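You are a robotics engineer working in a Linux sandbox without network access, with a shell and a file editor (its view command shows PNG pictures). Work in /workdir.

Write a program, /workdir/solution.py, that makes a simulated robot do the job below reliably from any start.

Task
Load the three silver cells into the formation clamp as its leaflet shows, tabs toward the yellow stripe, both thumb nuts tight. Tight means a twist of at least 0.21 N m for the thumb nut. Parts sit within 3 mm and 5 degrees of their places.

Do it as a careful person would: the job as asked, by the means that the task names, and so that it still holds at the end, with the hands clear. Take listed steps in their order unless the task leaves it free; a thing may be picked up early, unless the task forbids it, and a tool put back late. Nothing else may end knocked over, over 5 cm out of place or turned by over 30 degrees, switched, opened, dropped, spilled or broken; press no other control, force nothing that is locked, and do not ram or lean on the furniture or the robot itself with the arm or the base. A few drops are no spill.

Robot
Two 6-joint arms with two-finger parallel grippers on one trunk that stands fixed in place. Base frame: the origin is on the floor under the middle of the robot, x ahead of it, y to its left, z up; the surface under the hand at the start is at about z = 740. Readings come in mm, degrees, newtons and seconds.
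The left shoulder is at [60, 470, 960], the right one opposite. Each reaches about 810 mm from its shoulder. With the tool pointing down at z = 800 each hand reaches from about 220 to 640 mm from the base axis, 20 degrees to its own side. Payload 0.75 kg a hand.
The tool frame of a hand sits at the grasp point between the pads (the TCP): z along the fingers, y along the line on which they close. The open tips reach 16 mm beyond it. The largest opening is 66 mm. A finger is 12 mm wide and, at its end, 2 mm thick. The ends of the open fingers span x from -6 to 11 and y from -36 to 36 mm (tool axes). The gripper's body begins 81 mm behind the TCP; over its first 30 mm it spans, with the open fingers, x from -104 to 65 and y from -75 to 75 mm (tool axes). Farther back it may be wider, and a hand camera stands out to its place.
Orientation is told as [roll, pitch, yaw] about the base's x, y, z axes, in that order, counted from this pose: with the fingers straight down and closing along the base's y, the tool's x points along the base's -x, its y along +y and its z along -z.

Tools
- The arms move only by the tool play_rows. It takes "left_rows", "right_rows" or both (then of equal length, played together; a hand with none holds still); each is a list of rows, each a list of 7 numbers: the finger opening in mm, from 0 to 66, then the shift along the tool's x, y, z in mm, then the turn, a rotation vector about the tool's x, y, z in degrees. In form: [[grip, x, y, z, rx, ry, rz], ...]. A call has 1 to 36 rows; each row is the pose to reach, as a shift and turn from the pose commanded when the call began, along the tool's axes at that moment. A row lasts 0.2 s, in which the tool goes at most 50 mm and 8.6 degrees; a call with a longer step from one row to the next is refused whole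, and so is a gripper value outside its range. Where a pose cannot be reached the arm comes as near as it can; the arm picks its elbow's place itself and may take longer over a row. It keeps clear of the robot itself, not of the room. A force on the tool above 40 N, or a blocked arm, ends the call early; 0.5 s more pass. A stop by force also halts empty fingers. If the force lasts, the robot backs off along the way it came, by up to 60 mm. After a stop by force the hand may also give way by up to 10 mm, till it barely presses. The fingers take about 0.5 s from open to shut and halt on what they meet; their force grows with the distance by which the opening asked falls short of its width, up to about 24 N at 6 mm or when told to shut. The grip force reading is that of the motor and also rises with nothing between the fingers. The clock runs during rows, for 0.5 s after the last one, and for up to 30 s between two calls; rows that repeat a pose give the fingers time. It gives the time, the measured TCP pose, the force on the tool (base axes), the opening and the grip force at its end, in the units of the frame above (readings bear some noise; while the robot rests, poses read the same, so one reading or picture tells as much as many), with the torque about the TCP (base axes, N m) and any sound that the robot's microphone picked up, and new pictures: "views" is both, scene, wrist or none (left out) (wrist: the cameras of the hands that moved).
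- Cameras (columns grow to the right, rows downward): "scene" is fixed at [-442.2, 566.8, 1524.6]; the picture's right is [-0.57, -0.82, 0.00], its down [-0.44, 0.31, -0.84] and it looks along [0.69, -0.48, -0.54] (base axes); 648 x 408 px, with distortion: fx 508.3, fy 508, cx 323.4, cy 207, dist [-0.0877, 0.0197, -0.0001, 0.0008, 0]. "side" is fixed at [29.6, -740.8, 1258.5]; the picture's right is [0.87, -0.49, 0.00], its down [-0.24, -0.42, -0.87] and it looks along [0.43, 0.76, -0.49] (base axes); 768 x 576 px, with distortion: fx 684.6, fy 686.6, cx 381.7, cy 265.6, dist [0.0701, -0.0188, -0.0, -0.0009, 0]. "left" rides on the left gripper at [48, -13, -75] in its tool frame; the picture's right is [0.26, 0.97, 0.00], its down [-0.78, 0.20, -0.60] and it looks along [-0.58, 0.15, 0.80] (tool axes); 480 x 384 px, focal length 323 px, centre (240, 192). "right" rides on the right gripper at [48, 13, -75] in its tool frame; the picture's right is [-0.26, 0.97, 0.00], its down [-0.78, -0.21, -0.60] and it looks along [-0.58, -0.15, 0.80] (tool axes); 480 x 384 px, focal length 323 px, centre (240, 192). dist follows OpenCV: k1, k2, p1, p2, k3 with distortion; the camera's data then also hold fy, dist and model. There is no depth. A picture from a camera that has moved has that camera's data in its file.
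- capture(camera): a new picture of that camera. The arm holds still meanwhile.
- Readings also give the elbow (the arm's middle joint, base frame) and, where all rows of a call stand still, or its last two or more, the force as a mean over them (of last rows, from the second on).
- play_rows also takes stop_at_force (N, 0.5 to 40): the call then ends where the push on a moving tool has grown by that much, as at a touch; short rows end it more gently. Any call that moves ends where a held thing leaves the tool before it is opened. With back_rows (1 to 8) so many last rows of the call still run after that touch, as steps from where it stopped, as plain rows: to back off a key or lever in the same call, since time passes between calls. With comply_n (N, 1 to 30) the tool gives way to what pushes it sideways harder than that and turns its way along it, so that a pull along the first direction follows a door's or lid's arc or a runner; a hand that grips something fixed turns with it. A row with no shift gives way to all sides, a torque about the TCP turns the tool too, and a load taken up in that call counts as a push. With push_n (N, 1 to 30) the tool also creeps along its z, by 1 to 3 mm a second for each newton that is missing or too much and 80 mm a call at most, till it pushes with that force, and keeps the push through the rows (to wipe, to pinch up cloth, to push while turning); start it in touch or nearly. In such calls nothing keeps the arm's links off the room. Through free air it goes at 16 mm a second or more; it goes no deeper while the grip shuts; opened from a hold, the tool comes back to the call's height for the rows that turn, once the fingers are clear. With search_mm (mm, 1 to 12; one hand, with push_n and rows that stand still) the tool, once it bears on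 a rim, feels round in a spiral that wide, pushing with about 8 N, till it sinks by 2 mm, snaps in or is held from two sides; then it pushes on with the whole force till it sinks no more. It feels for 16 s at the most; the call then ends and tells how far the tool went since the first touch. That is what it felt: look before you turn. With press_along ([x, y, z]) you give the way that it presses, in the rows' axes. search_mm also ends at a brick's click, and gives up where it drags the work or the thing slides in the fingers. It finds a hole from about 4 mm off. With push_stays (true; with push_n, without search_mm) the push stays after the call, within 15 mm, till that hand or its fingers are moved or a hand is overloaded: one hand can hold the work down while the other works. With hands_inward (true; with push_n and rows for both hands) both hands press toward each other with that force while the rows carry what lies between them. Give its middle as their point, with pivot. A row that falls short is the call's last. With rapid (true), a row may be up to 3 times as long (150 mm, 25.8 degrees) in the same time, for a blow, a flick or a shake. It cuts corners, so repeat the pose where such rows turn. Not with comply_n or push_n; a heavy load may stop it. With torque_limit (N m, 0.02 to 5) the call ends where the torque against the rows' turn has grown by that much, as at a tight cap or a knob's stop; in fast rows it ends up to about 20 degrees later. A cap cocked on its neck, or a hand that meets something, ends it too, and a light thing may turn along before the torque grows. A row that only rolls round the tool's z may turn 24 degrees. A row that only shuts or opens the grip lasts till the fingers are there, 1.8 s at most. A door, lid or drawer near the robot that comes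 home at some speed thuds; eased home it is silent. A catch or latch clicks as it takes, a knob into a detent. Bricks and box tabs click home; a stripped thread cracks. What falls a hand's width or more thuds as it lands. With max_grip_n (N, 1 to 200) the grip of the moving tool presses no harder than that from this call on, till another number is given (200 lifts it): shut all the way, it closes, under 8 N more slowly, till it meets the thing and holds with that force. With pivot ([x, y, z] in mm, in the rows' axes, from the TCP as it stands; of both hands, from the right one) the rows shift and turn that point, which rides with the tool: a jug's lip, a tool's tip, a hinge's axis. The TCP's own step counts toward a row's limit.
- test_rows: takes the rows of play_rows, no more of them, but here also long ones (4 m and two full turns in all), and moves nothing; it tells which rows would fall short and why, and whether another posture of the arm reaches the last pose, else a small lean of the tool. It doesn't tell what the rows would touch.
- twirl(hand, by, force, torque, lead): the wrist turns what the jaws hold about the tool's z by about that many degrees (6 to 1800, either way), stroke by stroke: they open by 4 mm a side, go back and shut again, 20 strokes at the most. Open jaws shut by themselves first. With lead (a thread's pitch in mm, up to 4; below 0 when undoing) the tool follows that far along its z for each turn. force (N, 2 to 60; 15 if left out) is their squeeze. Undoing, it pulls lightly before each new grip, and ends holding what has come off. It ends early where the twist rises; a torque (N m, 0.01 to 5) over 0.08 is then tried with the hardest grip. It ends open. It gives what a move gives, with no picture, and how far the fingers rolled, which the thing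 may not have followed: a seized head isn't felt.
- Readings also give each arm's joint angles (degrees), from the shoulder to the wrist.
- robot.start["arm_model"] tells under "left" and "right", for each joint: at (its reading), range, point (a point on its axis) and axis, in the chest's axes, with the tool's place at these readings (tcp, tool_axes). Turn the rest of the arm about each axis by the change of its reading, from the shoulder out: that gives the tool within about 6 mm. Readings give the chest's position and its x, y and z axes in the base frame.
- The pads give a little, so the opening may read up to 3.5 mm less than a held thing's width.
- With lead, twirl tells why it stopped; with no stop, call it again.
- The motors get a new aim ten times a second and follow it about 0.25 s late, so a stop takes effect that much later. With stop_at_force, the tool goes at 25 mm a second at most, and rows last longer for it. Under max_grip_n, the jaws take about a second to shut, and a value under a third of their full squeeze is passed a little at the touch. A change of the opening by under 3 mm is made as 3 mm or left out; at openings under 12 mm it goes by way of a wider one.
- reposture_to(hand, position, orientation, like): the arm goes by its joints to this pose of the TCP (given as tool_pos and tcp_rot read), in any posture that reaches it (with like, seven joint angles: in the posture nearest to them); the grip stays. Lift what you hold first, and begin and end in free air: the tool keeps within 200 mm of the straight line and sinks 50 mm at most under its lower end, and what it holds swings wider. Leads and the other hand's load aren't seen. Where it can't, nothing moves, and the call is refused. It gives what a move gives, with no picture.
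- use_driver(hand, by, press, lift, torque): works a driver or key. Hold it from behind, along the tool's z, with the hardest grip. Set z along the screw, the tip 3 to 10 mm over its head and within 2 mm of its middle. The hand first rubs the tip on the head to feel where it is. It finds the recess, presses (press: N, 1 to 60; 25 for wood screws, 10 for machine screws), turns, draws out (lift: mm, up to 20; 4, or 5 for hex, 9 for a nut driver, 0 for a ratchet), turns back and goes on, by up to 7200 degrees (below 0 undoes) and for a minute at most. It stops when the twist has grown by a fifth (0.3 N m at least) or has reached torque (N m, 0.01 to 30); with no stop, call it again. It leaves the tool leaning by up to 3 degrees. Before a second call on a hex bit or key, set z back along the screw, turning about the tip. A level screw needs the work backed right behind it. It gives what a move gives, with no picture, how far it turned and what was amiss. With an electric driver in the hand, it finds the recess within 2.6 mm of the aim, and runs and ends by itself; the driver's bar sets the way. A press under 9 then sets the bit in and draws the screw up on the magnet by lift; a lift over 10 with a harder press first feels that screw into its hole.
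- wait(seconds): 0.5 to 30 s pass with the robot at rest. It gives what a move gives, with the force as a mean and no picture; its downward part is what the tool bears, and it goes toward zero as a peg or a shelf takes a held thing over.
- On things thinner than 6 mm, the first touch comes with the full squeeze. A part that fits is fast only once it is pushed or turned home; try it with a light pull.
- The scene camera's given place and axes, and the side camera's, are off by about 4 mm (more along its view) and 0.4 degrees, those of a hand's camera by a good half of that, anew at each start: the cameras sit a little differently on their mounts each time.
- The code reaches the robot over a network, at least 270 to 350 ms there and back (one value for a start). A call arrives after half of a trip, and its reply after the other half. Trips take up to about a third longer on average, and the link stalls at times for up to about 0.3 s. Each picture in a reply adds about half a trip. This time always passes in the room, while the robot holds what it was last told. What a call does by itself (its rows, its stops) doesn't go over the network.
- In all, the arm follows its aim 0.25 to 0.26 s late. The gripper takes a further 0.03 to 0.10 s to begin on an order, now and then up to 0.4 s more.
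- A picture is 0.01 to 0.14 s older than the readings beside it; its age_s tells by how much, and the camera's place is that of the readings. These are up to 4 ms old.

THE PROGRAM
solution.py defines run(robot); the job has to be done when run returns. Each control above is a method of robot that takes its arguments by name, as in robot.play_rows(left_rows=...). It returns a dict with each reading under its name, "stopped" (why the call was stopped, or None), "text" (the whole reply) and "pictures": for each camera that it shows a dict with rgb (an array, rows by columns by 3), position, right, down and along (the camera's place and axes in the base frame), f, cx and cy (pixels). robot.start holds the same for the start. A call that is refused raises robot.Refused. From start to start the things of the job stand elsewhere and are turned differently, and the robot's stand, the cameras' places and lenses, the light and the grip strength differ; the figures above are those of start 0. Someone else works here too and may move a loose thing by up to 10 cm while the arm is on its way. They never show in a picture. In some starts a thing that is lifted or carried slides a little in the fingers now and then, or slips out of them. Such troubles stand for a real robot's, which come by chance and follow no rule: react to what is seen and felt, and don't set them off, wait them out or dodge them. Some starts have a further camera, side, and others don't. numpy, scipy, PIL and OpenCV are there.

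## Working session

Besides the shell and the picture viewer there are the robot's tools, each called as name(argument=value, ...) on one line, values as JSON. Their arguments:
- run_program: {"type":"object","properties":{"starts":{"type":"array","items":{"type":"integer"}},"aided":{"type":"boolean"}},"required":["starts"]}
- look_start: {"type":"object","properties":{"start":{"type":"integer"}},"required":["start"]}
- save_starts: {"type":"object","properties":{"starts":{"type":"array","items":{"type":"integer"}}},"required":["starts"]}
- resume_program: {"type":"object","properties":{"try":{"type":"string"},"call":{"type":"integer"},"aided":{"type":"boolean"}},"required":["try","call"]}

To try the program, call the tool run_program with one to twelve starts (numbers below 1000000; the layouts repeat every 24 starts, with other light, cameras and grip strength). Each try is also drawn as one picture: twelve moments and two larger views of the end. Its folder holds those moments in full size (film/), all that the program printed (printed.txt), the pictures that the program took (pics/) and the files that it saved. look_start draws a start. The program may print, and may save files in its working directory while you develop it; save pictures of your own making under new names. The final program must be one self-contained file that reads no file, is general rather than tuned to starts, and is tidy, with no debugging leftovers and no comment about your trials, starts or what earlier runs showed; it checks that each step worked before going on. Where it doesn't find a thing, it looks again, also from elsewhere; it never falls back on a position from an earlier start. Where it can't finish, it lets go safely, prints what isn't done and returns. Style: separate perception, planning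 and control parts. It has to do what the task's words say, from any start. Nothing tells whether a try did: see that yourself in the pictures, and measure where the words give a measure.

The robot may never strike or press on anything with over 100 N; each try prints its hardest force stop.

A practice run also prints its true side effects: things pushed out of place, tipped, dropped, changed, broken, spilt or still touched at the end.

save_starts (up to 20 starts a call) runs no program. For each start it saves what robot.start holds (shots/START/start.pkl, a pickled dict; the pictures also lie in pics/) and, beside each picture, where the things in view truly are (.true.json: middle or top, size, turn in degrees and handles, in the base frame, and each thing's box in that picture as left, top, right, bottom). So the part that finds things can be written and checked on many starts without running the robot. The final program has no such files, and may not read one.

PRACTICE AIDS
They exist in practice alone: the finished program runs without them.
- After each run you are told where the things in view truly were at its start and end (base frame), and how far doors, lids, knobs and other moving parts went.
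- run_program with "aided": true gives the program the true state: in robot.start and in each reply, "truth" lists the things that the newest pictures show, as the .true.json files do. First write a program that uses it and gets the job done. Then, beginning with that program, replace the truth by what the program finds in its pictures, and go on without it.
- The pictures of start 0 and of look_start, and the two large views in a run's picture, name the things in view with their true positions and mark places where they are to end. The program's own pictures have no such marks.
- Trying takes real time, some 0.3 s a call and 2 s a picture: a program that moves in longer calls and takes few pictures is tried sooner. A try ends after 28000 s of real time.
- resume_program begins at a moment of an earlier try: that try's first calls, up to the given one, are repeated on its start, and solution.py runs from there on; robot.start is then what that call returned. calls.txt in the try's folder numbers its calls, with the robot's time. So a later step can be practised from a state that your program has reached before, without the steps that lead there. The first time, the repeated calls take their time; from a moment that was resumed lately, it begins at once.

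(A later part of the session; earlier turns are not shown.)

run_program(starts=[60,61,62,63,64,65,66,67,68,69,70,71])

```text
start 60: the program ran to its end; ended at 1018 s after 455 calls; force stops 0; side effects: none; picture: runs/037_start60/film.png
truly, at the start (base frame, mm): cell carrier middle [307.0, 135.0, 754.0], turned -90.0 degrees; bare pouch cell middle [296.0, -255.0, 758.0], turned -90.0 degrees; cell carrier middle [415.0, 135.0, 754.0], turned -90.0 degrees; bare pouch cell middle [404.0, -255.0, 758.0], turned -90.0 degrees; cell carrier middle [571.0, 157.0, 754.0], turned -84.0 degrees; bare pouch cell middle [512.0, -255.0, 758.0], turned -90.0 degrees; pressure plate middle [576.0, -103.0, 752.0], turned -87.0 degrees; die spring middle [231.0, -85.0, 752.0], turned -167.0 degrees; die spring middle [594.0, -313.0, 752.0], turned 149.0 degrees; bridge bar middle [290.0, -80.0, 752.0], turned -90.0 degrees; thumb nut middle [397.0, -386.0, 755.0], turned 31.0 degrees; thumb nut middle [496.0, -375.0, 755.0], turned 163.0 degrees; clamp base middle [421.0, -80.0, 800.0], turned -90.0 degrees; clamp kit board middle [415.0, -80.0, 748.0], turned -90.0 degrees; work t-shirt middle [434.0, -544.0, 786.0], its own corners (two of the hem, then the upper outer ends) [[392.0, -640.0, 742.0], [410.0, -610.0, 741.0], [474.0, -641.0, 770.0], [460.0, -639.0, 744.0]], the middle of its top edge [456.0, -485.0, 819.0], 12% lying open; clamp leaflet middle [751.0, -97.0, 873.0], turned -94.0 degrees
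truly, at the end (base frame, mm): cell carrier middle [424.0, -79.0, 769.0], turned -90.0 degrees; bare pouch cell middle [417.0, -78.0, 785.0], turned -90.0 degrees; cell carrier middle [424.0, -79.0, 781.0], turned -90.0 degrees; bare pouch cell middle [417.0, -81.0, 797.0], turned -90.0 degrees; cell carrier middle [423.0, -80.0, 793.0], turned -90.0 degrees; bare pouch cell middle [417.0, -80.0, 773.0], turned -90.0 degrees; pressure plate middle [424.0, -79.0, 804.0], turned -90.0 degrees; die spring middle [435.0, -10.0, 820.0], turned 21.0 degrees; die spring middle [435.0, -148.0, 848.0], turned -144.0 degrees; bridge bar middle [290.0, -80.0, 752.0], turned -90.0 degrees; thumb nut middle [397.0, -386.0, 755.0], turned 31.0 degrees; thumb nut middle [496.0, -375.0, 755.0], turned 163.0 degrees; clamp base middle [421.0, -79.0, 800.0], turned -90.0 degrees; clamp kit board middle [415.0, -80.0, 748.0], turned -90.0 degrees; knurled nut middle [542.0, 400.0, 795.0], turned -90.0 degrees; stop bar middle [593.0, 400.0, 836.0], turned -90.0 degrees
the spring needs another grasp; trying again
the hand did not get over the spring; trying again
a move was refused: row 20 steps farther than a row can; nothing moved; backing off
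the right arm was stopped: out of reach; backing off
the right arm was stopped: out of reach; trying again
the spring is not where it was; trying again
the right arm was stopped: out of reach; trying again
the right arm was stopped: out of reach; trying again
the right arm was stopped: out of reach; trying again
the right arm was stopped: out of reach; trying again
the right arm was stopped: out of reach; trying again
the right arm was stopped: out of reach; trying again
the right arm was stopped: out of reach; trying again
the right arm was stopped: out of reach; trying again
the right arm was stopped: out of reach; trying again
the right arm was stopped: out of reach; trying again
the right arm was stopped: out of reach; trying again
the right arm was stopped: out of reach; trying again
the right arm was stopped: out of reach; trying again
the right arm was stopped: out of reach; trying again
the right arm was stopped: out of reach; trying again
Stopped: the bar could not be put in place. Not done: the bar, the nut, the nut, tightening the nuts.
the right arm was stopped: out of reach
cpu 99

start 61: the program ran to its end; ended at 1700 s after 756 calls; force stops 0; side effects: none; picture: runs/037_start61/film.png
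truly, at the start (base frame, mm): cell carrier middle [307.0, 185.0, 754.0], turned -90.0 degrees; bare pouch cell middle [296.0, -205.0, 758.0], turned -90.0 degrees; cell carrier middle [415.0, 185.0, 754.0], turned -90.0 degrees; bare pouch cell middle [404.0, -205.0, 758.0], turned -90.0 degrees; cell carrier middle [562.0, 239.0, 754.0], turned 77.0 degrees; bare pouch cell middle [512.0, -205.0, 758.0], turned -90.0 degrees; pressure plate middle [535.0, 22.0, 752.0], turned 92.0 degrees; die spring middle [295.0, -312.0, 760.0], turned -90.0 degrees; die spring middle [328.0, -329.0, 760.0], turned -91.0 degrees; bridge bar middle [320.0, 0.0, 752.0], turned 106.0 degrees; thumb nut middle [502.0, -350.0, 755.0], turned -89.0 degrees; thumb nut middle [593.0, -354.0, 748.0], turned 69.0 degrees; clamp base middle [421.0, -30.0, 800.0], turned -90.0 degrees; clamp kit board middle [415.0, -30.0, 748.0], turned -90.0 degrees; work t-shirt middle [434.0, -494.0, 786.0], its own corners (two of the hem, then the upper outer ends) [[392.0, -591.0, 742.0], [410.0, -560.0, 741.0], [473.0, -591.0, 770.0], [460.0, -589.0, 744.0]], the middle of its top edge [456.0, -435.0, 819.0], 12% lying open; knurled nut middle [542.0, 450.0, 795.0], turned -90.0 degrees
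truly, at the end (base frame, mm): cell carrier middle [424.0, -29.0, 780.0], turned -90.0 degrees; bare pouch cell middle [417.0, -30.0, 784.0], turned -90.0 degrees; cell carrier middle [425.0, -28.0, 769.0], turned -90.0 degrees; bare pouch cell middle [418.0, -29.0, 796.0], turned -90.0 degrees; cell carrier middle [425.0, -29.0, 792.0], turned -90.0 degrees; bare pouch cell middle [418.0, -28.0, 773.0], turned -90.0 degrees; pressure plate middle [425.0, -29.0, 802.0], turned -90.0 degrees; die spring middle [436.0, -99.0, 819.0], turned 123.0 degrees; die spring middle [437.0, 41.0, 819.0], turned -9.0 degrees; bridge bar middle [437.0, -29.0, 835.0], turned -90.0 degrees; thumb nut middle [437.0, 41.0, 847.0], turned -120.0 degrees; thumb nut middle [437.0, -99.0, 846.0], turned 22.0 degrees; work t-shirt middle [434.0, -494.0, 786.0], its own corners (two of the hem, then the upper outer ends) [[392.0, -591.0, 742.0], [410.0, -560.0, 741.0], [473.0, -591.0, 770.0], [460.0, -589.0, 744.0]], the middle of its top edge [456.0, -435.0, 819.0], 12% lying open; knurled nut middle [542.0, 450.0, 795.0], turned -90.0 degrees; stop bar middle [593.0, 450.0, 836.0], turned -90.0 degrees; keeper plate middle [560.0, 450.0, 784.0], turned -90.0 degrees
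Done: the three cells are loaded and both thumb nuts are tight.
cpu 106

start 62: the program ran to its end; ended at 1624 s after 686 calls; force stops 0; side effects: none; picture: runs/037_start62/film.png
truly, at the start (base frame, mm): cell carrier middle [307.0, 185.0, 754.0], turned -90.0 degrees; bare pouch cell middle [296.0, -205.0, 758.0], turned -90.0 degrees; cell carrier middle [422.0, 178.0, 754.0], turned 85.0 degrees; bare pouch cell middle [404.0, -205.0, 758.0], turned -90.0 degrees; cell carrier middle [523.0, 185.0, 754.0], turned -90.0 degrees; bare pouch cell middle [512.0, -205.0, 758.0], turned -90.0 degrees; pressure plate middle [535.0, -30.0, 752.0], turned -90.0 degrees; die spring middle [294.0, -291.0, 760.0], turned 105.0 degrees; die spring middle [403.0, -340.0, 760.0], turned 88.0 degrees; bridge bar middle [306.0, -1.0, 752.0], turned -93.0 degrees; thumb nut middle [543.0, -355.0, 752.0], turned 170.0 degrees; thumb nut middle [535.0, -303.0, 755.0], turned -175.0 degrees; clamp base middle [421.0, -30.0, 800.0], turned -90.0 degrees; clamp kit board middle [415.0, -30.0, 748.0], turned -90.0 degrees; work t-shirt middle [434.0, -494.0, 786.0], its own corners (two of the hem, then the upper outer ends) [[392.0, -590.0, 742.0], [410.0, -560.0, 741.0], [474.0, -591.0, 770.0], [460.0, -589.0, 744.0]], the middle of its top edge [456.0, -435.0, 819.0], 12% lying open; clamp leaflet middle [756.0, -68.0, 873.0], turned -90.0 degrees
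truly, at the end (base frame, mm): cell carrier middle [422.0, -30.0, 780.0], turned -91.0 degrees; bare pouch cell middle [416.0, -29.0, 796.0], turned -90.0 degrees; cell carrier middle [423.0, -30.0, 792.0], turned -90.0 degrees; bare pouch cell middle [416.0, -29.0, 784.0], turned -91.0 degrees; cell carrier middle [423.0, -29.0, 769.0], turned -90.0 degrees; bare pouch cell middle [416.0, -29.0, 773.0], turned -90.0 degrees; pressure plate middle [423.0, -29.0, 803.0], turned -90.0 degrees; die spring middle [434.0, -100.0, 819.0], turned -2.0 degrees; die spring middle [435.0, 40.0, 819.0], turned -138.0 degrees; bridge bar middle [434.0, -29.0, 835.0], turned -90.0 degrees; thumb nut middle [434.0, -100.0, 846.0], turned -89.0 degrees; thumb nut middle [434.0, 40.0, 847.0], turned -122.0 degrees; work t-shirt middle [434.0, -494.0, 786.0], its own corners (two of the hem, then the upper outer ends) [[392.0, -590.0, 742.0], [410.0, -560.0, 741.0], [474.0, -591.0, 770.0], [460.0, -589.0, 744.0]], the middle of its top edge [456.0, -435.0, 819.0], 12% lying open; knurled nut middle [542.0, 450.0, 795.0], turned -90.0 degrees; stop bar middle [593.0, 450.0, 836.0], turned -90.0 degrees; keeper plate middle [559.0, 450.0, 784.0], turned -90.0 degrees
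the carrier is not where it was; trying again
something slipped out of the right hand; trying again
Done: the three cells are loaded and both thumb nuts are tight.
cpu 96

start 63: the program ran to its end; ended at 1850 s after 826 calls; force stops 0; side effects: none; picture: runs/037_start63/film.png
truly, at the start (base frame, mm): cell carrier middle [341.0, 173.0, 754.0], turned 66.0 degrees; bare pouch cell middle [346.0, -305.0, 758.0], turned -90.0 degrees; cell carrier middle [465.0, 85.0, 754.0], turned -90.0 degrees; bare pouch cell middle [454.0, -305.0, 758.0], turned -90.0 degrees; cell carrier middle [573.0, 85.0, 754.0], turned -90.0 degrees; bare pouch cell middle [562.0, -305.0, 758.0], turned -90.0 degrees; pressure plate middle [625.0, -106.0, 752.0], turned 92.0 degrees; die spring middle [283.0, -323.0, 752.0], turned -73.0 degrees; die spring middle [650.0, -249.0, 752.0], turned -165.0 degrees; bridge bar middle [341.0, -99.0, 752.0], turned -126.0 degrees; thumb nut middle [627.0, -388.0, 755.0], turned 17.0 degrees; thumb nut middle [498.0, -446.0, 755.0], turned -76.0 degrees; clamp base middle [471.0, -130.0, 800.0], turned -90.0 degrees; clamp kit board middle [465.0, -130.0, 748.0], turned -90.0 degrees
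truly, at the end (base frame, mm): cell carrier middle [473.0, -129.0, 769.0], turned -90.0 degrees; bare pouch cell middle [467.0, -129.0, 773.0], turned -90.0 degrees; cell carrier middle [473.0, -129.0, 780.0], turned -90.0 degrees; bare pouch cell middle [467.0, -128.0, 797.0], turned -90.0 degrees; cell carrier middle [474.0, -129.0, 792.0], turned -90.0 degrees; bare pouch cell middle [465.0, -128.0, 784.0], turned -90.0 degrees; pressure plate middle [473.0, -129.0, 803.0], turned -90.0 degrees; die spring middle [485.0, -59.0, 819.0], turned -139.0 degrees; die spring middle [486.0, -199.0, 819.0], turned -171.0 degrees; bridge bar middle [486.0, -130.0, 835.0], turned -90.0 degrees; thumb nut middle [485.0, -199.0, 846.0], turned 77.0 degrees; thumb nut middle [485.0, -59.0, 847.0], turned 97.0 degrees; work t-shirt middle [484.0, -593.0, 786.0], its own corners (two of the hem, then the upper outer ends) [[442.0, -690.0, 742.0], [460.0, -660.0, 741.0], [524.0, -691.0, 770.0], [510.0, -689.0, 744.0]], the middle of its top edge [506.0, -535.0, 819.0], 12% lying open; knurled nut middle [592.0, 350.0, 795.0], turned -90.0 degrees; stop bar middle [643.0, 350.0, 836.0], turned -90.0 degrees; keeper plate middle [609.0, 350.0, 784.0], turned -90.0 degrees
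Done: the three cells are loaded and both thumb nuts are tight.
cpu 111

start 64: the program ran to its end; ended at 2081 s after 932 calls; force stops 0; side effects: none; picture: runs/037_start64/film.png
truly, at the start (base frame, mm): cell carrier middle [367.0, 126.0, 754.0], turned 105.0 degrees; bare pouch cell middle [396.0, -305.0, 758.0], turned -90.0 degrees; cell carrier middle [515.0, 85.0, 754.0], turned -90.0 degrees; bare pouch cell middle [504.0, -305.0, 758.0], turned -90.0 degrees; cell carrier middle [623.0, 85.0, 754.0], turned -90.0 degrees; bare pouch cell middle [612.0, -305.0, 758.0], turned -90.0 degrees; pressure plate middle [635.0, -130.0, 752.0], turned -90.0 degrees; die spring middle [333.0, -208.0, 752.0], turned -148.0 degrees; die spring middle [625.0, -394.0, 760.0], turned -150.0 degrees; bridge bar middle [390.0, -130.0, 752.0], turned -90.0 degrees; thumb nut middle [674.0, -387.0, 755.0], turned 135.0 degrees; thumb nut middle [537.0, -457.0, 751.0], turned 13.0 degrees; clamp base middle [521.0, -130.0, 800.0], turned -90.0 degrees; clamp kit board middle [515.0, -130.0, 748.0], turned -90.0 degrees; work t-shirt middle [534.0, -594.0, 786.0], its own corners (two of the hem, then the upper outer ends) [[492.0, -691.0, 742.0], [510.0, -660.0, 741.0], [573.0, -691.0, 770.0], [560.0, -689.0, 744.0]], the middle of its top edge [556.0, -535.0, 819.0], 12% lying open
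truly, at the end (base frame, mm): cell carrier middle [523.0, -130.0, 769.0], turned -91.0 degrees; bare pouch cell middle [517.0, -130.0, 773.0], turned -91.0 degrees; cell carrier middle [524.0, -129.0, 780.0], turned -91.0 degrees; bare pouch cell middle [517.0, -129.0, 784.0], turned -91.0 degrees; cell carrier middle [523.0, -129.0, 792.0], turned -91.0 degrees; bare pouch cell middle [516.0, -129.0, 796.0], turned -91.0 degrees; pressure plate middle [524.0, -129.0, 802.0], turned -91.0 degrees; die spring middle [536.0, -60.0, 819.0], turned 47.0 degrees; die spring middle [535.0, -200.0, 818.0], turned 0.0 degrees; bridge bar middle [536.0, -130.0, 835.0], turned 89.0 degrees; thumb nut middle [536.0, -60.0, 847.0], turned 157.0 degrees; thumb nut middle [534.0, -200.0, 846.0], turned 23.0 degrees; work t-shirt middle [534.0, -594.0, 786.0], its own corners (two of the hem, then the upper outer ends) [[492.0, -691.0, 742.0], [510.0, -660.0, 741.0], [573.0, -691.0, 770.0], [560.0, -689.0, 744.0]], the middle of its top edge [556.0, -535.0, 819.0], 12% lying open; knurled nut middle [642.0, 350.0, 795.0], turned -90.0 degrees; clamp base middle [521.0, -130.0, 800.0], turned -91.0 degrees; clamp kit board middle [516.0, -130.0, 748.0], turned -90.0 degrees
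something slipped out of the right hand; trying again
Done: the three cells are loaded and both thumb nuts are tight.
cpu 122

start 65: the program ran to its end; ended at 2067 s after 937 calls; force stops 0; side effects: none; picture: runs/037_start65/film.png
truly, at the start (base frame, mm): cell carrier middle [357.0, 185.0, 754.0], turned -90.0 degrees; bare pouch cell middle [346.0, -205.0, 758.0], turned -90.0 degrees; cell carrier middle [465.0, 185.0, 754.0], turned -90.0 degrees; bare pouch cell middle [454.0, -205.0, 758.0], turned -90.0 degrees; cell carrier middle [573.0, 185.0, 754.0], turned -90.0 degrees; bare pouch cell middle [562.0, -205.0, 758.0], turned -90.0 degrees; pressure plate middle [585.0, -30.0, 752.0], turned -90.0 degrees; die spring middle [298.0, -327.0, 760.0], turned 97.0 degrees; die spring middle [458.0, -307.0, 760.0], turned 79.0 degrees; bridge bar middle [337.0, -59.0, 752.0], turned -114.0 degrees; thumb nut middle [641.0, -268.0, 752.0], turned -36.0 degrees; thumb nut middle [434.0, -357.0, 751.0], turned 116.0 degrees; clamp base middle [471.0, -30.0, 800.0], turned -90.0 degrees; clamp kit board middle [465.0, -30.0, 748.0], turned -90.0 degrees; work t-shirt middle [484.0, -494.0, 786.0], its own corners (two of the hem, then the upper outer ends) [[442.0, -591.0, 742.0], [460.0, -560.0, 741.0], [523.0, -591.0, 770.0], [510.0, -589.0, 744.0]], the middle of its top edge [506.0, -435.0, 819.0], 12% lying open
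truly, at the end (base frame, mm): cell carrier middle [473.0, -31.0, 792.0], turned -90.0 degrees; bare pouch cell middle [466.0, -31.0, 784.0], turned -90.0 degrees; cell carrier middle [473.0, -31.0, 780.0], turned -90.0 degrees; bare pouch cell middle [466.0, -30.0, 796.0], turned -90.0 degrees; cell carrier middle [473.0, -30.0, 769.0], turned -90.0 degrees; bare pouch cell middle [465.0, -30.0, 773.0], turned -91.0 degrees; pressure plate middle [473.0, -30.0, 802.0], turned -90.0 degrees; die spring middle [485.0, -100.0, 818.0], turned 158.0 degrees; die spring middle [484.0, 39.0, 819.0], turned 177.0 degrees; bridge bar middle [485.0, -31.0, 835.0], turned 90.0 degrees; thumb nut middle [484.0, 39.0, 847.0], turned 87.0 degrees; thumb nut middle [484.0, -101.0, 846.0], turned 89.0 degrees; work t-shirt middle [484.0, -494.0, 786.0], its own corners (two of the hem, then the upper outer ends) [[442.0, -591.0, 742.0], [460.0, -560.0, 741.0], [523.0, -591.0, 770.0], [510.0, -589.0, 744.0]], the middle of its top edge [506.0, -435.0, 819.0], 12% lying open
the cell does not lie in its pocket; trying again
something slipped out of the left hand; trying again
Done: the three cells are loaded and both thumb nuts are tight.
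cpu 129

start 66: the program ran to its end; ended at 1923 s after 847 calls; force stops 0; side effects: none; picture: runs/037_start66/film.png
truly, at the start (base frame, mm): cell carrier middle [357.0, 185.0, 754.0], turned -90.0 degrees; bare pouch cell middle [346.0, -205.0, 758.0], turned -90.0 degrees; cell carrier middle [465.0, 185.0, 754.0], turned -90.0 degrees; bare pouch cell middle [454.0, -205.0, 758.0], turned -90.0 degrees; cell carrier middle [596.0, 180.0, 754.0], turned -106.0 degrees; bare pouch cell middle [562.0, -205.0, 758.0], turned -90.0 degrees; pressure plate middle [585.0, -30.0, 752.0], turned -90.0 degrees; die spring middle [336.0, -362.0, 752.0], turned 35.0 degrees; die spring middle [402.0, -349.0, 760.0], turned -87.0 degrees; bridge bar middle [287.0, -37.0, 750.0], turned 97.0 degrees; thumb nut middle [643.0, -240.0, 751.0], turned -10.0 degrees; thumb nut middle [569.0, -339.0, 755.0], turned 128.0 degrees; clamp base middle [471.0, -30.0, 800.0], turned -90.0 degrees; clamp kit board middle [465.0, -30.0, 748.0], turned -90.0 degrees; work t-shirt middle [484.0, -493.0, 786.0], its own corners (two of the hem, then the upper outer ends) [[442.0, -590.0, 742.0], [460.0, -560.0, 741.0], [524.0, -591.0, 770.0], [510.0, -589.0, 744.0]], the middle of its top edge [506.0, -435.0, 819.0], 12% lying open
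truly, at the end (base frame, mm): cell carrier middle [474.0, -30.0, 792.0], turned -90.0 degrees; bare pouch cell middle [468.0, -30.0, 784.0], turned -90.0 degrees; cell carrier middle [474.0, -30.0, 780.0], turned -90.0 degrees; bare pouch cell middle [467.0, -29.0, 796.0], turned -90.0 degrees; cell carrier middle [473.0, -31.0, 769.0], turned -90.0 degrees; bare pouch cell middle [465.0, -31.0, 773.0], turned -90.0 degrees; pressure plate middle [473.0, -31.0, 802.0], turned -90.0 degrees; die spring middle [486.0, -100.0, 818.0], turned 35.0 degrees; die spring middle [485.0, 40.0, 819.0], turned 62.0 degrees; bridge bar middle [486.0, -30.0, 835.0], turned 90.0 degrees; thumb nut middle [486.0, -100.0, 846.0], turned 28.0 degrees; thumb nut middle [485.0, 40.0, 847.0], turned -87.0 degrees; work t-shirt middle [484.0, -493.0, 786.0], its own corners (two of the hem, then the upper outer ends) [[442.0, -590.0, 742.0], [460.0, -560.0, 741.0], [524.0, -591.0, 770.0], [510.0, -589.0, 744.0]], the middle of its top edge [506.0, -435.0, 819.0], 12% lying open; knurled nut middle [592.0, 450.0, 795.0], turned -90.0 degrees; keeper plate middle [609.0, 450.0, 784.0], turned -90.0 degrees; stop bar middle [643.0, 450.0, 836.0], turned -90.0 degrees
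the nut needs another grasp; trying again
Done: the three cells are loaded and both thumb nuts are tight.
cpu 116

start 67: the program ran to its end; ended at 2081 s after 913 calls; force stops 0; side effects: none; picture: runs/037_start67/film.png
truly, at the start (base frame, mm): cell carrier middle [357.0, 235.0, 754.0], turned -90.0 degrees; bare pouch cell middle [346.0, -155.0, 758.0], turned -90.0 degrees; cell carrier middle [465.0, 235.0, 754.0], turned -90.0 degrees; bare pouch cell middle [454.0, -155.0, 758.0], turned -90.0 degrees; cell carrier middle [573.0, 235.0, 754.0], turned -90.0 degrees; bare pouch cell middle [562.0, -155.0, 758.0], turned -90.0 degrees; pressure plate middle [585.0, 20.0, 752.0], turned -90.0 degrees; die spring middle [380.0, 35.0, 760.0], turned 42.0 degrees; die spring middle [662.0, -295.0, 749.0], turned 95.0 degrees; bridge bar middle [289.0, 40.0, 750.0], turned -83.0 degrees; thumb nut middle [463.0, -282.0, 755.0], turned -152.0 degrees; thumb nut middle [392.0, -52.0, 755.0], turned 102.0 degrees; clamp base middle [471.0, 20.0, 800.0], turned -90.0 degrees; clamp kit board middle [465.0, 20.0, 748.0], turned -90.0 degrees; work t-shirt middle [484.0, -444.0, 786.0], its own corners (two of the hem, then the upper outer ends) [[442.0, -541.0, 742.0], [460.0, -510.0, 741.0], [523.0, -541.0, 770.0], [510.0, -539.0, 744.0]], the middle of its top edge [506.0, -385.0, 819.0], 12% lying open; knurled nut middle [592.0, 500.0, 795.0], turned -90.0 degrees
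truly, at the end (base frame, mm): cell carrier middle [473.0, 21.0, 792.0], turned -90.0 degrees; bare pouch cell middle [466.0, 20.0, 797.0], turned -90.0 degrees; cell carrier middle [473.0, 21.0, 780.0], turned -90.0 degrees; bare pouch cell middle [466.0, 20.0, 773.0], turned -90.0 degrees; cell carrier middle [473.0, 21.0, 768.0], turned -90.0 degrees; bare pouch cell middle [466.0, 22.0, 785.0], turned -90.0 degrees; pressure plate middle [473.0, 21.0, 803.0], turned -90.0 degrees; die spring middle [485.0, 92.0, 819.0], turned -32.0 degrees; die spring middle [484.0, -49.0, 819.0], turned -145.0 degrees; bridge bar middle [485.0, 21.0, 836.0], turned 90.0 degrees; thumb nut middle [484.0, -49.0, 846.0], turned -115.0 degrees; thumb nut middle [485.0, 91.0, 847.0], turned -128.0 degrees; work t-shirt middle [484.0, -444.0, 786.0], its own corners (two of the hem, then the upper outer ends) [[442.0, -541.0, 742.0], [460.0, -510.0, 741.0], [523.0, -541.0, 770.0], [510.0, -539.0, 744.0]], the middle of its top edge [506.0, -385.0, 819.0], 12% lying open; keeper plate middle [610.0, 500.0, 784.0], turned -90.0 degrees; upper die shoe middle [637.0, 500.0, 813.0], turned -90.0 degrees
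the cell did not go into its pocket; trying again
the spring is not where it was; trying again
the bar needs another grasp; trying again
the bar needs another grasp; trying again
the bar needs another grasp; trying again
Done: the three cells are loaded and both thumb nuts are tight.
cpu 127

start 68: the program ran to its end; ended at 1725 s after 767 calls; force stops 0; side effects: none; picture: runs/037_start68/film.png
truly, at the start (base frame, mm): cell carrier middle [339.0, 181.0, 754.0], turned 67.0 degrees; bare pouch cell middle [346.0, -305.0, 758.0], turned -90.0 degrees; cell carrier middle [465.0, 85.0, 754.0], turned -90.0 degrees; bare pouch cell middle [454.0, -305.0, 758.0], turned -90.0 degrees; cell carrier middle [579.0, 166.0, 754.0], turned 73.0 degrees; bare pouch cell middle [562.0, -305.0, 758.0], turned -90.0 degrees; pressure plate middle [585.0, -130.0, 752.0], turned -90.0 degrees; die spring middle [280.0, -411.0, 752.0], turned -125.0 degrees; die spring middle [584.0, -449.0, 760.0], turned -18.0 degrees; bridge bar middle [354.0, -159.0, 752.0], turned 114.0 degrees; thumb nut middle [487.0, -387.0, 755.0], turned 9.0 degrees; thumb nut middle [645.0, -375.0, 748.0], turned -108.0 degrees; clamp base middle [471.0, -130.0, 800.0], turned -90.0 degrees; clamp kit board middle [465.0, -130.0, 748.0], turned -90.0 degrees; work t-shirt middle [484.0, -594.0, 786.0], its own corners (two of the hem, then the upper outer ends) [[442.0, -691.0, 742.0], [460.0, -660.0, 741.0], [523.0, -691.0, 770.0], [510.0, -689.0, 744.0]], the middle of its top edge [506.0, -535.0, 819.0], 12% lying open; knurled nut middle [592.0, 350.0, 795.0], turned -90.0 degrees
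truly, at the end (base frame, mm): cell carrier middle [472.0, -131.0, 769.0], turned -92.0 degrees; bare pouch cell middle [465.0, -130.0, 797.0], turned -92.0 degrees; cell carrier middle [472.0, -130.0, 780.0], turned -92.0 degrees; bare pouch cell middle [466.0, -130.0, 773.0], turned -92.0 degrees; cell carrier middle [471.0, -130.0, 792.0], turned -92.0 degrees; bare pouch cell middle [466.0, -129.0, 784.0], turned -92.0 degrees; pressure plate middle [472.0, -131.0, 803.0], turned -92.0 degrees; die spring middle [486.0, -61.0, 819.0], turned 59.0 degrees; die spring middle [482.0, -201.0, 819.0], turned -163.0 degrees; bridge bar middle [484.0, -130.0, 835.0], turned -92.0 degrees; thumb nut middle [485.0, -61.0, 847.0], turned -43.0 degrees; thumb nut middle [481.0, -201.0, 846.0], turned 93.0 degrees; work t-shirt middle [484.0, -594.0, 786.0], its own corners (two of the hem, then the upper outer ends) [[442.0, -691.0, 742.0], [460.0, -660.0, 741.0], [523.0, -691.0, 770.0], [510.0, -689.0, 744.0]], the middle of its top edge [506.0, -535.0, 819.0], 12% lying open; knurled nut middle [592.0, 350.0, 795.0], turned -90.0 degrees; stop bar middle [643.0, 350.0, 836.0], turned -90.0 degrees; keeper plate middle [610.0, 350.0, 784.0], turned -90.0 degrees
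Done: the three cells are loaded and both thumb nuts are tight.
cpu 114

start 69: the program ran to its end; ended at 1881 s after 838 calls; force stops 0; side effects: none; picture: runs/037_start69/film.png
truly, at the start (base frame, mm): cell carrier middle [340.0, 206.0, 754.0], turned 77.0 degrees; bare pouch cell middle [346.0, -205.0, 758.0], turned -90.0 degrees; cell carrier middle [469.0, 276.0, 754.0], turned -81.0 degrees; bare pouch cell middle [454.0, -205.0, 758.0], turned -90.0 degrees; cell carrier middle [573.0, 185.0, 754.0], turned -90.0 degrees; bare pouch cell middle [562.0, -205.0, 758.0], turned -90.0 degrees; pressure plate middle [585.0, -30.0, 752.0], turned -90.0 degrees; die spring middle [377.0, -30.0, 760.0], turned 94.0 degrees; die spring middle [387.0, -298.0, 760.0], turned 149.0 degrees; bridge bar middle [340.0, -30.0, 752.0], turned -90.0 degrees; thumb nut middle [631.0, -331.0, 755.0], turned -122.0 degrees; thumb nut middle [559.0, -317.0, 755.0], turned -160.0 degrees; clamp base middle [471.0, -30.0, 800.0], turned -90.0 degrees; clamp kit board middle [465.0, -30.0, 748.0], turned -90.0 degrees; work t-shirt middle [484.0, -494.0, 786.0], its own corners (two of the hem, then the upper outer ends) [[442.0, -591.0, 742.0], [460.0, -560.0, 741.0], [523.0, -591.0, 770.0], [510.0, -589.0, 744.0]], the middle of its top edge [506.0, -435.0, 819.0], 12% lying open
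truly, at the end (base frame, mm): cell carrier middle [474.0, -31.0, 780.0], turned -90.0 degrees; bare pouch cell middle [468.0, -31.0, 796.0], turned -90.0 degrees; cell carrier middle [474.0, -31.0, 792.0], turned -90.0 degrees; bare pouch cell middle [468.0, -30.0, 784.0], turned -90.0 degrees; cell carrier middle [474.0, -31.0, 769.0], turned -90.0 degrees; bare pouch cell middle [467.0, -31.0, 773.0], turned -90.0 degrees; pressure plate middle [474.0, -30.0, 803.0], turned -90.0 degrees; die spring middle [486.0, 41.0, 819.0], turned 116.0 degrees; die spring middle [486.0, -100.0, 819.0], turned 77.0 degrees; bridge bar middle [485.0, -30.0, 835.0], turned -90.0 degrees; thumb nut middle [485.0, -100.0, 846.0], turned -38.0 degrees; thumb nut middle [485.0, 40.0, 847.0], turned 28.0 degrees; work t-shirt middle [484.0, -494.0, 786.0], its own corners (two of the hem, then the upper outer ends) [[442.0, -591.0, 742.0], [460.0, -560.0, 741.0], [523.0, -591.0, 770.0], [510.0, -589.0, 744.0]], the middle of its top edge [506.0, -435.0, 819.0], 12% lying open; knurled nut middle [592.0, 450.0, 795.0], turned -90.0 degrees; keeper plate middle [610.0, 450.0, 784.0], turned -90.0 degrees; stop bar middle [643.0, 450.0, 836.0], turned -90.0 degrees
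Done: the three cells are loaded and both thumb nuts are tight.
cpu 104

start 70: the program ran to its end; ended at 1825 s after 817 calls; force stops 0; side effects: none; picture: runs/037_start70/film.png
truly, at the start (base frame, mm): cell carrier middle [314.0, 169.0, 754.0], turned 96.0 degrees; bare pouch cell middle [346.0, -305.0, 758.0], turned -90.0 degrees; cell carrier middle [490.0, 163.0, 754.0], turned 90.0 degrees; bare pouch cell middle [454.0, -305.0, 758.0], turned -90.0 degrees; cell carrier middle [587.0, 63.0, 754.0], turned 87.0 degrees; bare pouch cell middle [562.0, -305.0, 758.0], turned -90.0 degrees; pressure plate middle [585.0, -130.0, 752.0], turned -90.0 degrees; die spring middle [298.0, -379.0, 760.0], turned 139.0 degrees; die spring middle [606.0, -431.0, 760.0], turned 28.0 degrees; bridge bar middle [340.0, -130.0, 752.0], turned -90.0 degrees; thumb nut middle [643.0, -380.0, 751.0], turned 77.0 degrees; thumb nut middle [556.0, -444.0, 755.0], turned -138.0 degrees; work t-shirt middle [484.0, -594.0, 786.0], its own corners (two of the hem, then the upper outer ends) [[442.0, -691.0, 742.0], [460.0, -660.0, 741.0], [523.0, -691.0, 770.0], [510.0, -689.0, 744.0]], the middle of its top edge [506.0, -535.0, 819.0], 12% lying open; clamp base middle [471.0, -130.0, 800.0], turned -90.0 degrees; clamp kit board middle [465.0, -130.0, 748.0], turned -90.0 degrees; knurled nut middle [592.0, 350.0, 795.0], turned -90.0 degrees
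truly, at the end (base frame, mm): cell carrier middle [474.0, -129.0, 780.0], turned -90.0 degrees; bare pouch cell middle [468.0, -130.0, 796.0], turned -90.0 degrees; cell carrier middle [474.0, -129.0, 769.0], turned -90.0 degrees; bare pouch cell middle [468.0, -129.0, 773.0], turned -90.0 degrees; cell carrier middle [474.0, -129.0, 792.0], turned -90.0 degrees; bare pouch cell middle [468.0, -130.0, 784.0], turned -90.0 degrees; pressure plate middle [473.0, -129.0, 803.0], turned -90.0 degrees; die spring middle [486.0, -59.0, 819.0], turned -83.0 degrees; die spring middle [486.0, -199.0, 819.0], turned 169.0 degrees; bridge bar middle [486.0, -128.0, 835.0], turned -90.0 degrees; thumb nut middle [486.0, -199.0, 846.0], turned 87.0 degrees; thumb nut middle [486.0, -59.0, 847.0], turned 64.0 degrees; work t-shirt middle [484.0, -594.0, 786.0], its own corners (two of the hem, then the upper outer ends) [[442.0, -691.0, 742.0], [460.0, -660.0, 741.0], [523.0, -691.0, 770.0], [510.0, -689.0, 744.0]], the middle of its top edge [506.0, -535.0, 819.0], 12% lying open; knurled nut middle [592.0, 350.0, 795.0], turned -90.0 degrees; clamp base middle [472.0, -129.0, 800.0], turned -90.0 degrees; stop bar middle [643.0, 350.0, 836.0], turned -90.0 degrees
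Done: the three cells are loaded and both thumb nuts are tight.
cpu 118

start 71: the program ran to its end; ended at 1753 s after 752 calls; force stops 0; side effects: none; picture: runs/037_start71/film.png
truly, at the start (base frame, mm): cell carrier middle [306.0, 136.0, 754.0], turned 89.0 degrees; bare pouch cell middle [346.0, -305.0, 758.0], turned -90.0 degrees; cell carrier middle [427.0, 166.0, 754.0], turned 75.0 degrees; bare pouch cell middle [454.0, -305.0, 758.0], turned -90.0 degrees; cell carrier middle [573.0, 85.0, 754.0], turned -90.0 degrees; bare pouch cell middle [562.0, -305.0, 758.0], turned -90.0 degrees; pressure plate middle [585.0, -130.0, 752.0], turned -90.0 degrees; die spring middle [301.0, -89.0, 760.0], turned 179.0 degrees; die spring middle [387.0, -429.0, 760.0], turned 126.0 degrees; bridge bar middle [340.0, -130.0, 752.0], turned -90.0 degrees; thumb nut middle [552.0, -389.0, 755.0], turned -72.0 degrees; thumb nut middle [629.0, -525.0, 747.0], turned -73.0 degrees; clamp base middle [471.0, -130.0, 800.0], turned -90.0 degrees; clamp kit board middle [465.0, -130.0, 748.0], turned -90.0 degrees; knurled nut middle [592.0, 350.0, 795.0], turned -90.0 degrees; stop bar middle [643.0, 350.0, 836.0], turned -90.0 degrees
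truly, at the end (base frame, mm): cell carrier middle [474.0, -129.0, 769.0], turned -90.0 degrees; bare pouch cell middle [468.0, -128.0, 773.0], turned -90.0 degrees; cell carrier middle [474.0, -129.0, 780.0], turned -90.0 degrees; bare pouch cell middle [468.0, -129.0, 796.0], turned -90.0 degrees; cell carrier middle [474.0, -129.0, 792.0], turned -90.0 degrees; bare pouch cell middle [468.0, -130.0, 784.0], turned -90.0 degrees; pressure plate middle [474.0, -129.0, 803.0], turned -90.0 degrees; die spring middle [486.0, -199.0, 819.0], turned 101.0 degrees; die spring middle [486.0, -60.0, 819.0], turned -84.0 degrees; bridge bar middle [486.0, -130.0, 835.0], turned -90.0 degrees; thumb nut middle [486.0, -59.0, 847.0], turned 66.0 degrees; thumb nut middle [486.0, -199.0, 846.0], turned -39.0 degrees; work t-shirt middle [484.0, -594.0, 786.0], its own corners (two of the hem, then the upper outer ends) [[442.0, -690.0, 742.0], [460.0, -660.0, 741.0], [524.0, -691.0, 770.0], [510.0, -689.0, 744.0]], the middle of its top edge [506.0, -535.0, 819.0], 12% lying open; knurled nut middle [592.0, 350.0, 795.0], turned -90.0 degrees; stop bar middle [643.0, 350.0, 836.0], turned -90.0 degrees; keeper plate middle [609.0, 350.0, 784.0], turned -90.0 degrees
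Done: the three cells are loaded and both thumb nuts are tight.
cpu 107
```

```bash
cd /workdir && for d in runs/037_*; do [ -d $d/raw ] || cp -rl $d/pics $d/raw; done; ls runs/037_start60 | head -30; cat dev/lg.sh; grep -n "out of reach\|refused\|Setback\|trying again" runs/037_start60/log.txt | head -30
```

```text
calls.pkl
calls.txt
ck_0030.bin
ck_0085.bin
ck_0110.bin
ck_0166.bin
ck_0188.bin
ck_0243.bin
ck_0265.bin
ck_0295.bin
ck_0321.bin
ck_0406.bin
film
film.png
fine.txt
log.txt
ov_001.jpg
ov_002.jpg
ov_003.jpg
ov_004.jpg
ov_005.jpg
ov_006.jpg
ov_007.jpg
ov_009.jpg
ov_010.jpg
ov_011.jpg
ov_012.jpg
ov_013.jpg
ov_014.jpg
ov_015.jpg
#!/bin/bash
# lg.sh run from to [width]: log lines between two call numbers
awk -v a=$2 -v b=$3 '{split(substr($1,2),x,"/"); if (x[1]+0>=a && x[1]+0<=b) print}' /workdir/runs/$1/log.txt | grep -v -E "CKPT|TEXT" | sed -E 's/ t[0-9]+\]/]/; s/ \([0-9]+ calls\)//; s/, / /g' | cut -c1-${4:-200}
348:[344/110 t0] !!! SETBACK a move was refused: row 20 steps farther than a row can; nothing moved
350:[347/110 t826] TEXT play_rows right hand out of reach, approached as far as the arm can: row 2 (row 2: the arm can't take that pose from this posture; short by 6.0 mm and 1.0 degrees)
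351:[347/110 t826] !!! SETBACK the right arm was stopped: out of reach
358:[351/111 t833] TEXT play_rows right hand out of reach, approached as far as the arm can: row 3 (row 3: joint 4 at its end (1 is at the shoulder); short by 10.0 mm and 6.0 degrees)
359:[351/111 t833] !!! SETBACK the right arm was stopped: out of reach
375:[361/114 t853] TEXT play_rows right hand out of reach, approached as far as the arm can: row 15 (row 15: joint 4 at its end (1 is at the shoulder); short by 4.0 mm and 4.0 degrees)
376:[361/114 t853] !!! SETBACK the right arm was stopped: out of reach
385:[367/116 t863] TEXT play_rows right hand out of reach, approached as far as the arm can: row 3 (row 3: joint 4 at its end (1 is at the shoulder); short by 7.0 mm and 3.0 degrees)
386:[367/116 t863] !!! SETBACK the right arm was stopped: out of reach
393:[371/117 t869] TEXT play_rows right hand out of reach, approached as far as the arm can: row 5 (row 5: joint 4 at its end (1 is at the shoulder); short by 3.0 mm and 7.0 degrees)
394:[371/117 t869] !!! SETBACK the right arm was stopped: out of reach
435:[407/128 t940] TEXT play_rows right hand out of reach, approached as far as the arm can: row 13 (row 13: joint 4 at its end (1 is at the shoulder); short by 5.0 mm and 4.0 degrees)
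436:[407/128 t940] !!! SETBACK the right arm was stopped: out of reach
443:[411/129 t947] TEXT play_rows right hand out of reach, approached as far as the arm can: row 5 (row 5: joint 4 at its end (1 is at the shoulder); short by 5.0 mm and 6.0 degrees)
444:[411/129 t947] !!! SETBACK the right arm was stopped: out of reach
451:[415/130 t953] TEXT play_rows right hand out of reach, approached as far as the arm can: row 4 (row 4: joint 4 at its end (1 is at the shoulder); short by 5.0 mm and 4.0 degrees)
452:[415/130 t953] !!! SETBACK the right arm was stopped: out of reach
459:[419/131 t960] TEXT play_rows right hand out of reach, approached as far as the arm can: row 3 (row 3: joint 4 at its end (1 is at the shoulder); short by 5.0 mm and 4.0 degrees)
460:[419/131 t960] !!! SETBACK the right arm was stopped: out of reach
467:[423/132 t966] TEXT play_rows right hand out of reach, approached as far as the arm can: row 4 (row 4: joint 4 at its end (1 is at the shoulder); short by 24.0 mm and 4.0 degrees)
468:[423/132 t966] !!! SETBACK the right arm was stopped: out of reach
475:[427/133 t973] TEXT play_rows right hand out of reach, approached as far as the arm can: row 3 (row 3: joint 4 at its end (1 is at the shoulder); short by 8.0 mm and 3.0 degrees)
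476:[427/133 t973] !!! SETBACK the right arm was stopped: out of reach
483:[431/134 t979] TEXT play_rows right hand out of reach, approached as far as the arm can: row 3 (row 3: joint 4, 6 at its end (1 is at the shoulder); short by 4.0 mm and 3.0 degrees)
484:[431/134 t979] !!! SETBACK the right arm was stopped: out of reach
491:[435/135 t985] TEXT play_rows right hand out of reach, approached as far as the arm can: row 2 (row 2: joint 4, 6 at its end (1 is at the shoulder); short by 8.0 mm and 6.0 degrees)
492:[435/135 t985] !!! SETBACK the right arm was stopped: out of reach
499:[439/136 t992] TEXT play_rows right hand out of reach, approached as far as the arm can: row 4 (row 4: joint 4 at its end (1 is at the shoulder); short by 8.0 mm and 3.0 degrees)
500:[439/136 t992] !!! SETBACK the right arm was stopped: out of reach
507:[443/137 t998] TEXT play_rows right hand out of reach, approached as far as the arm can: row 4 (row 4: joint 4 at its end (1 is at the shoulder); short by 25.0 mm and 4.0 degrees)
```

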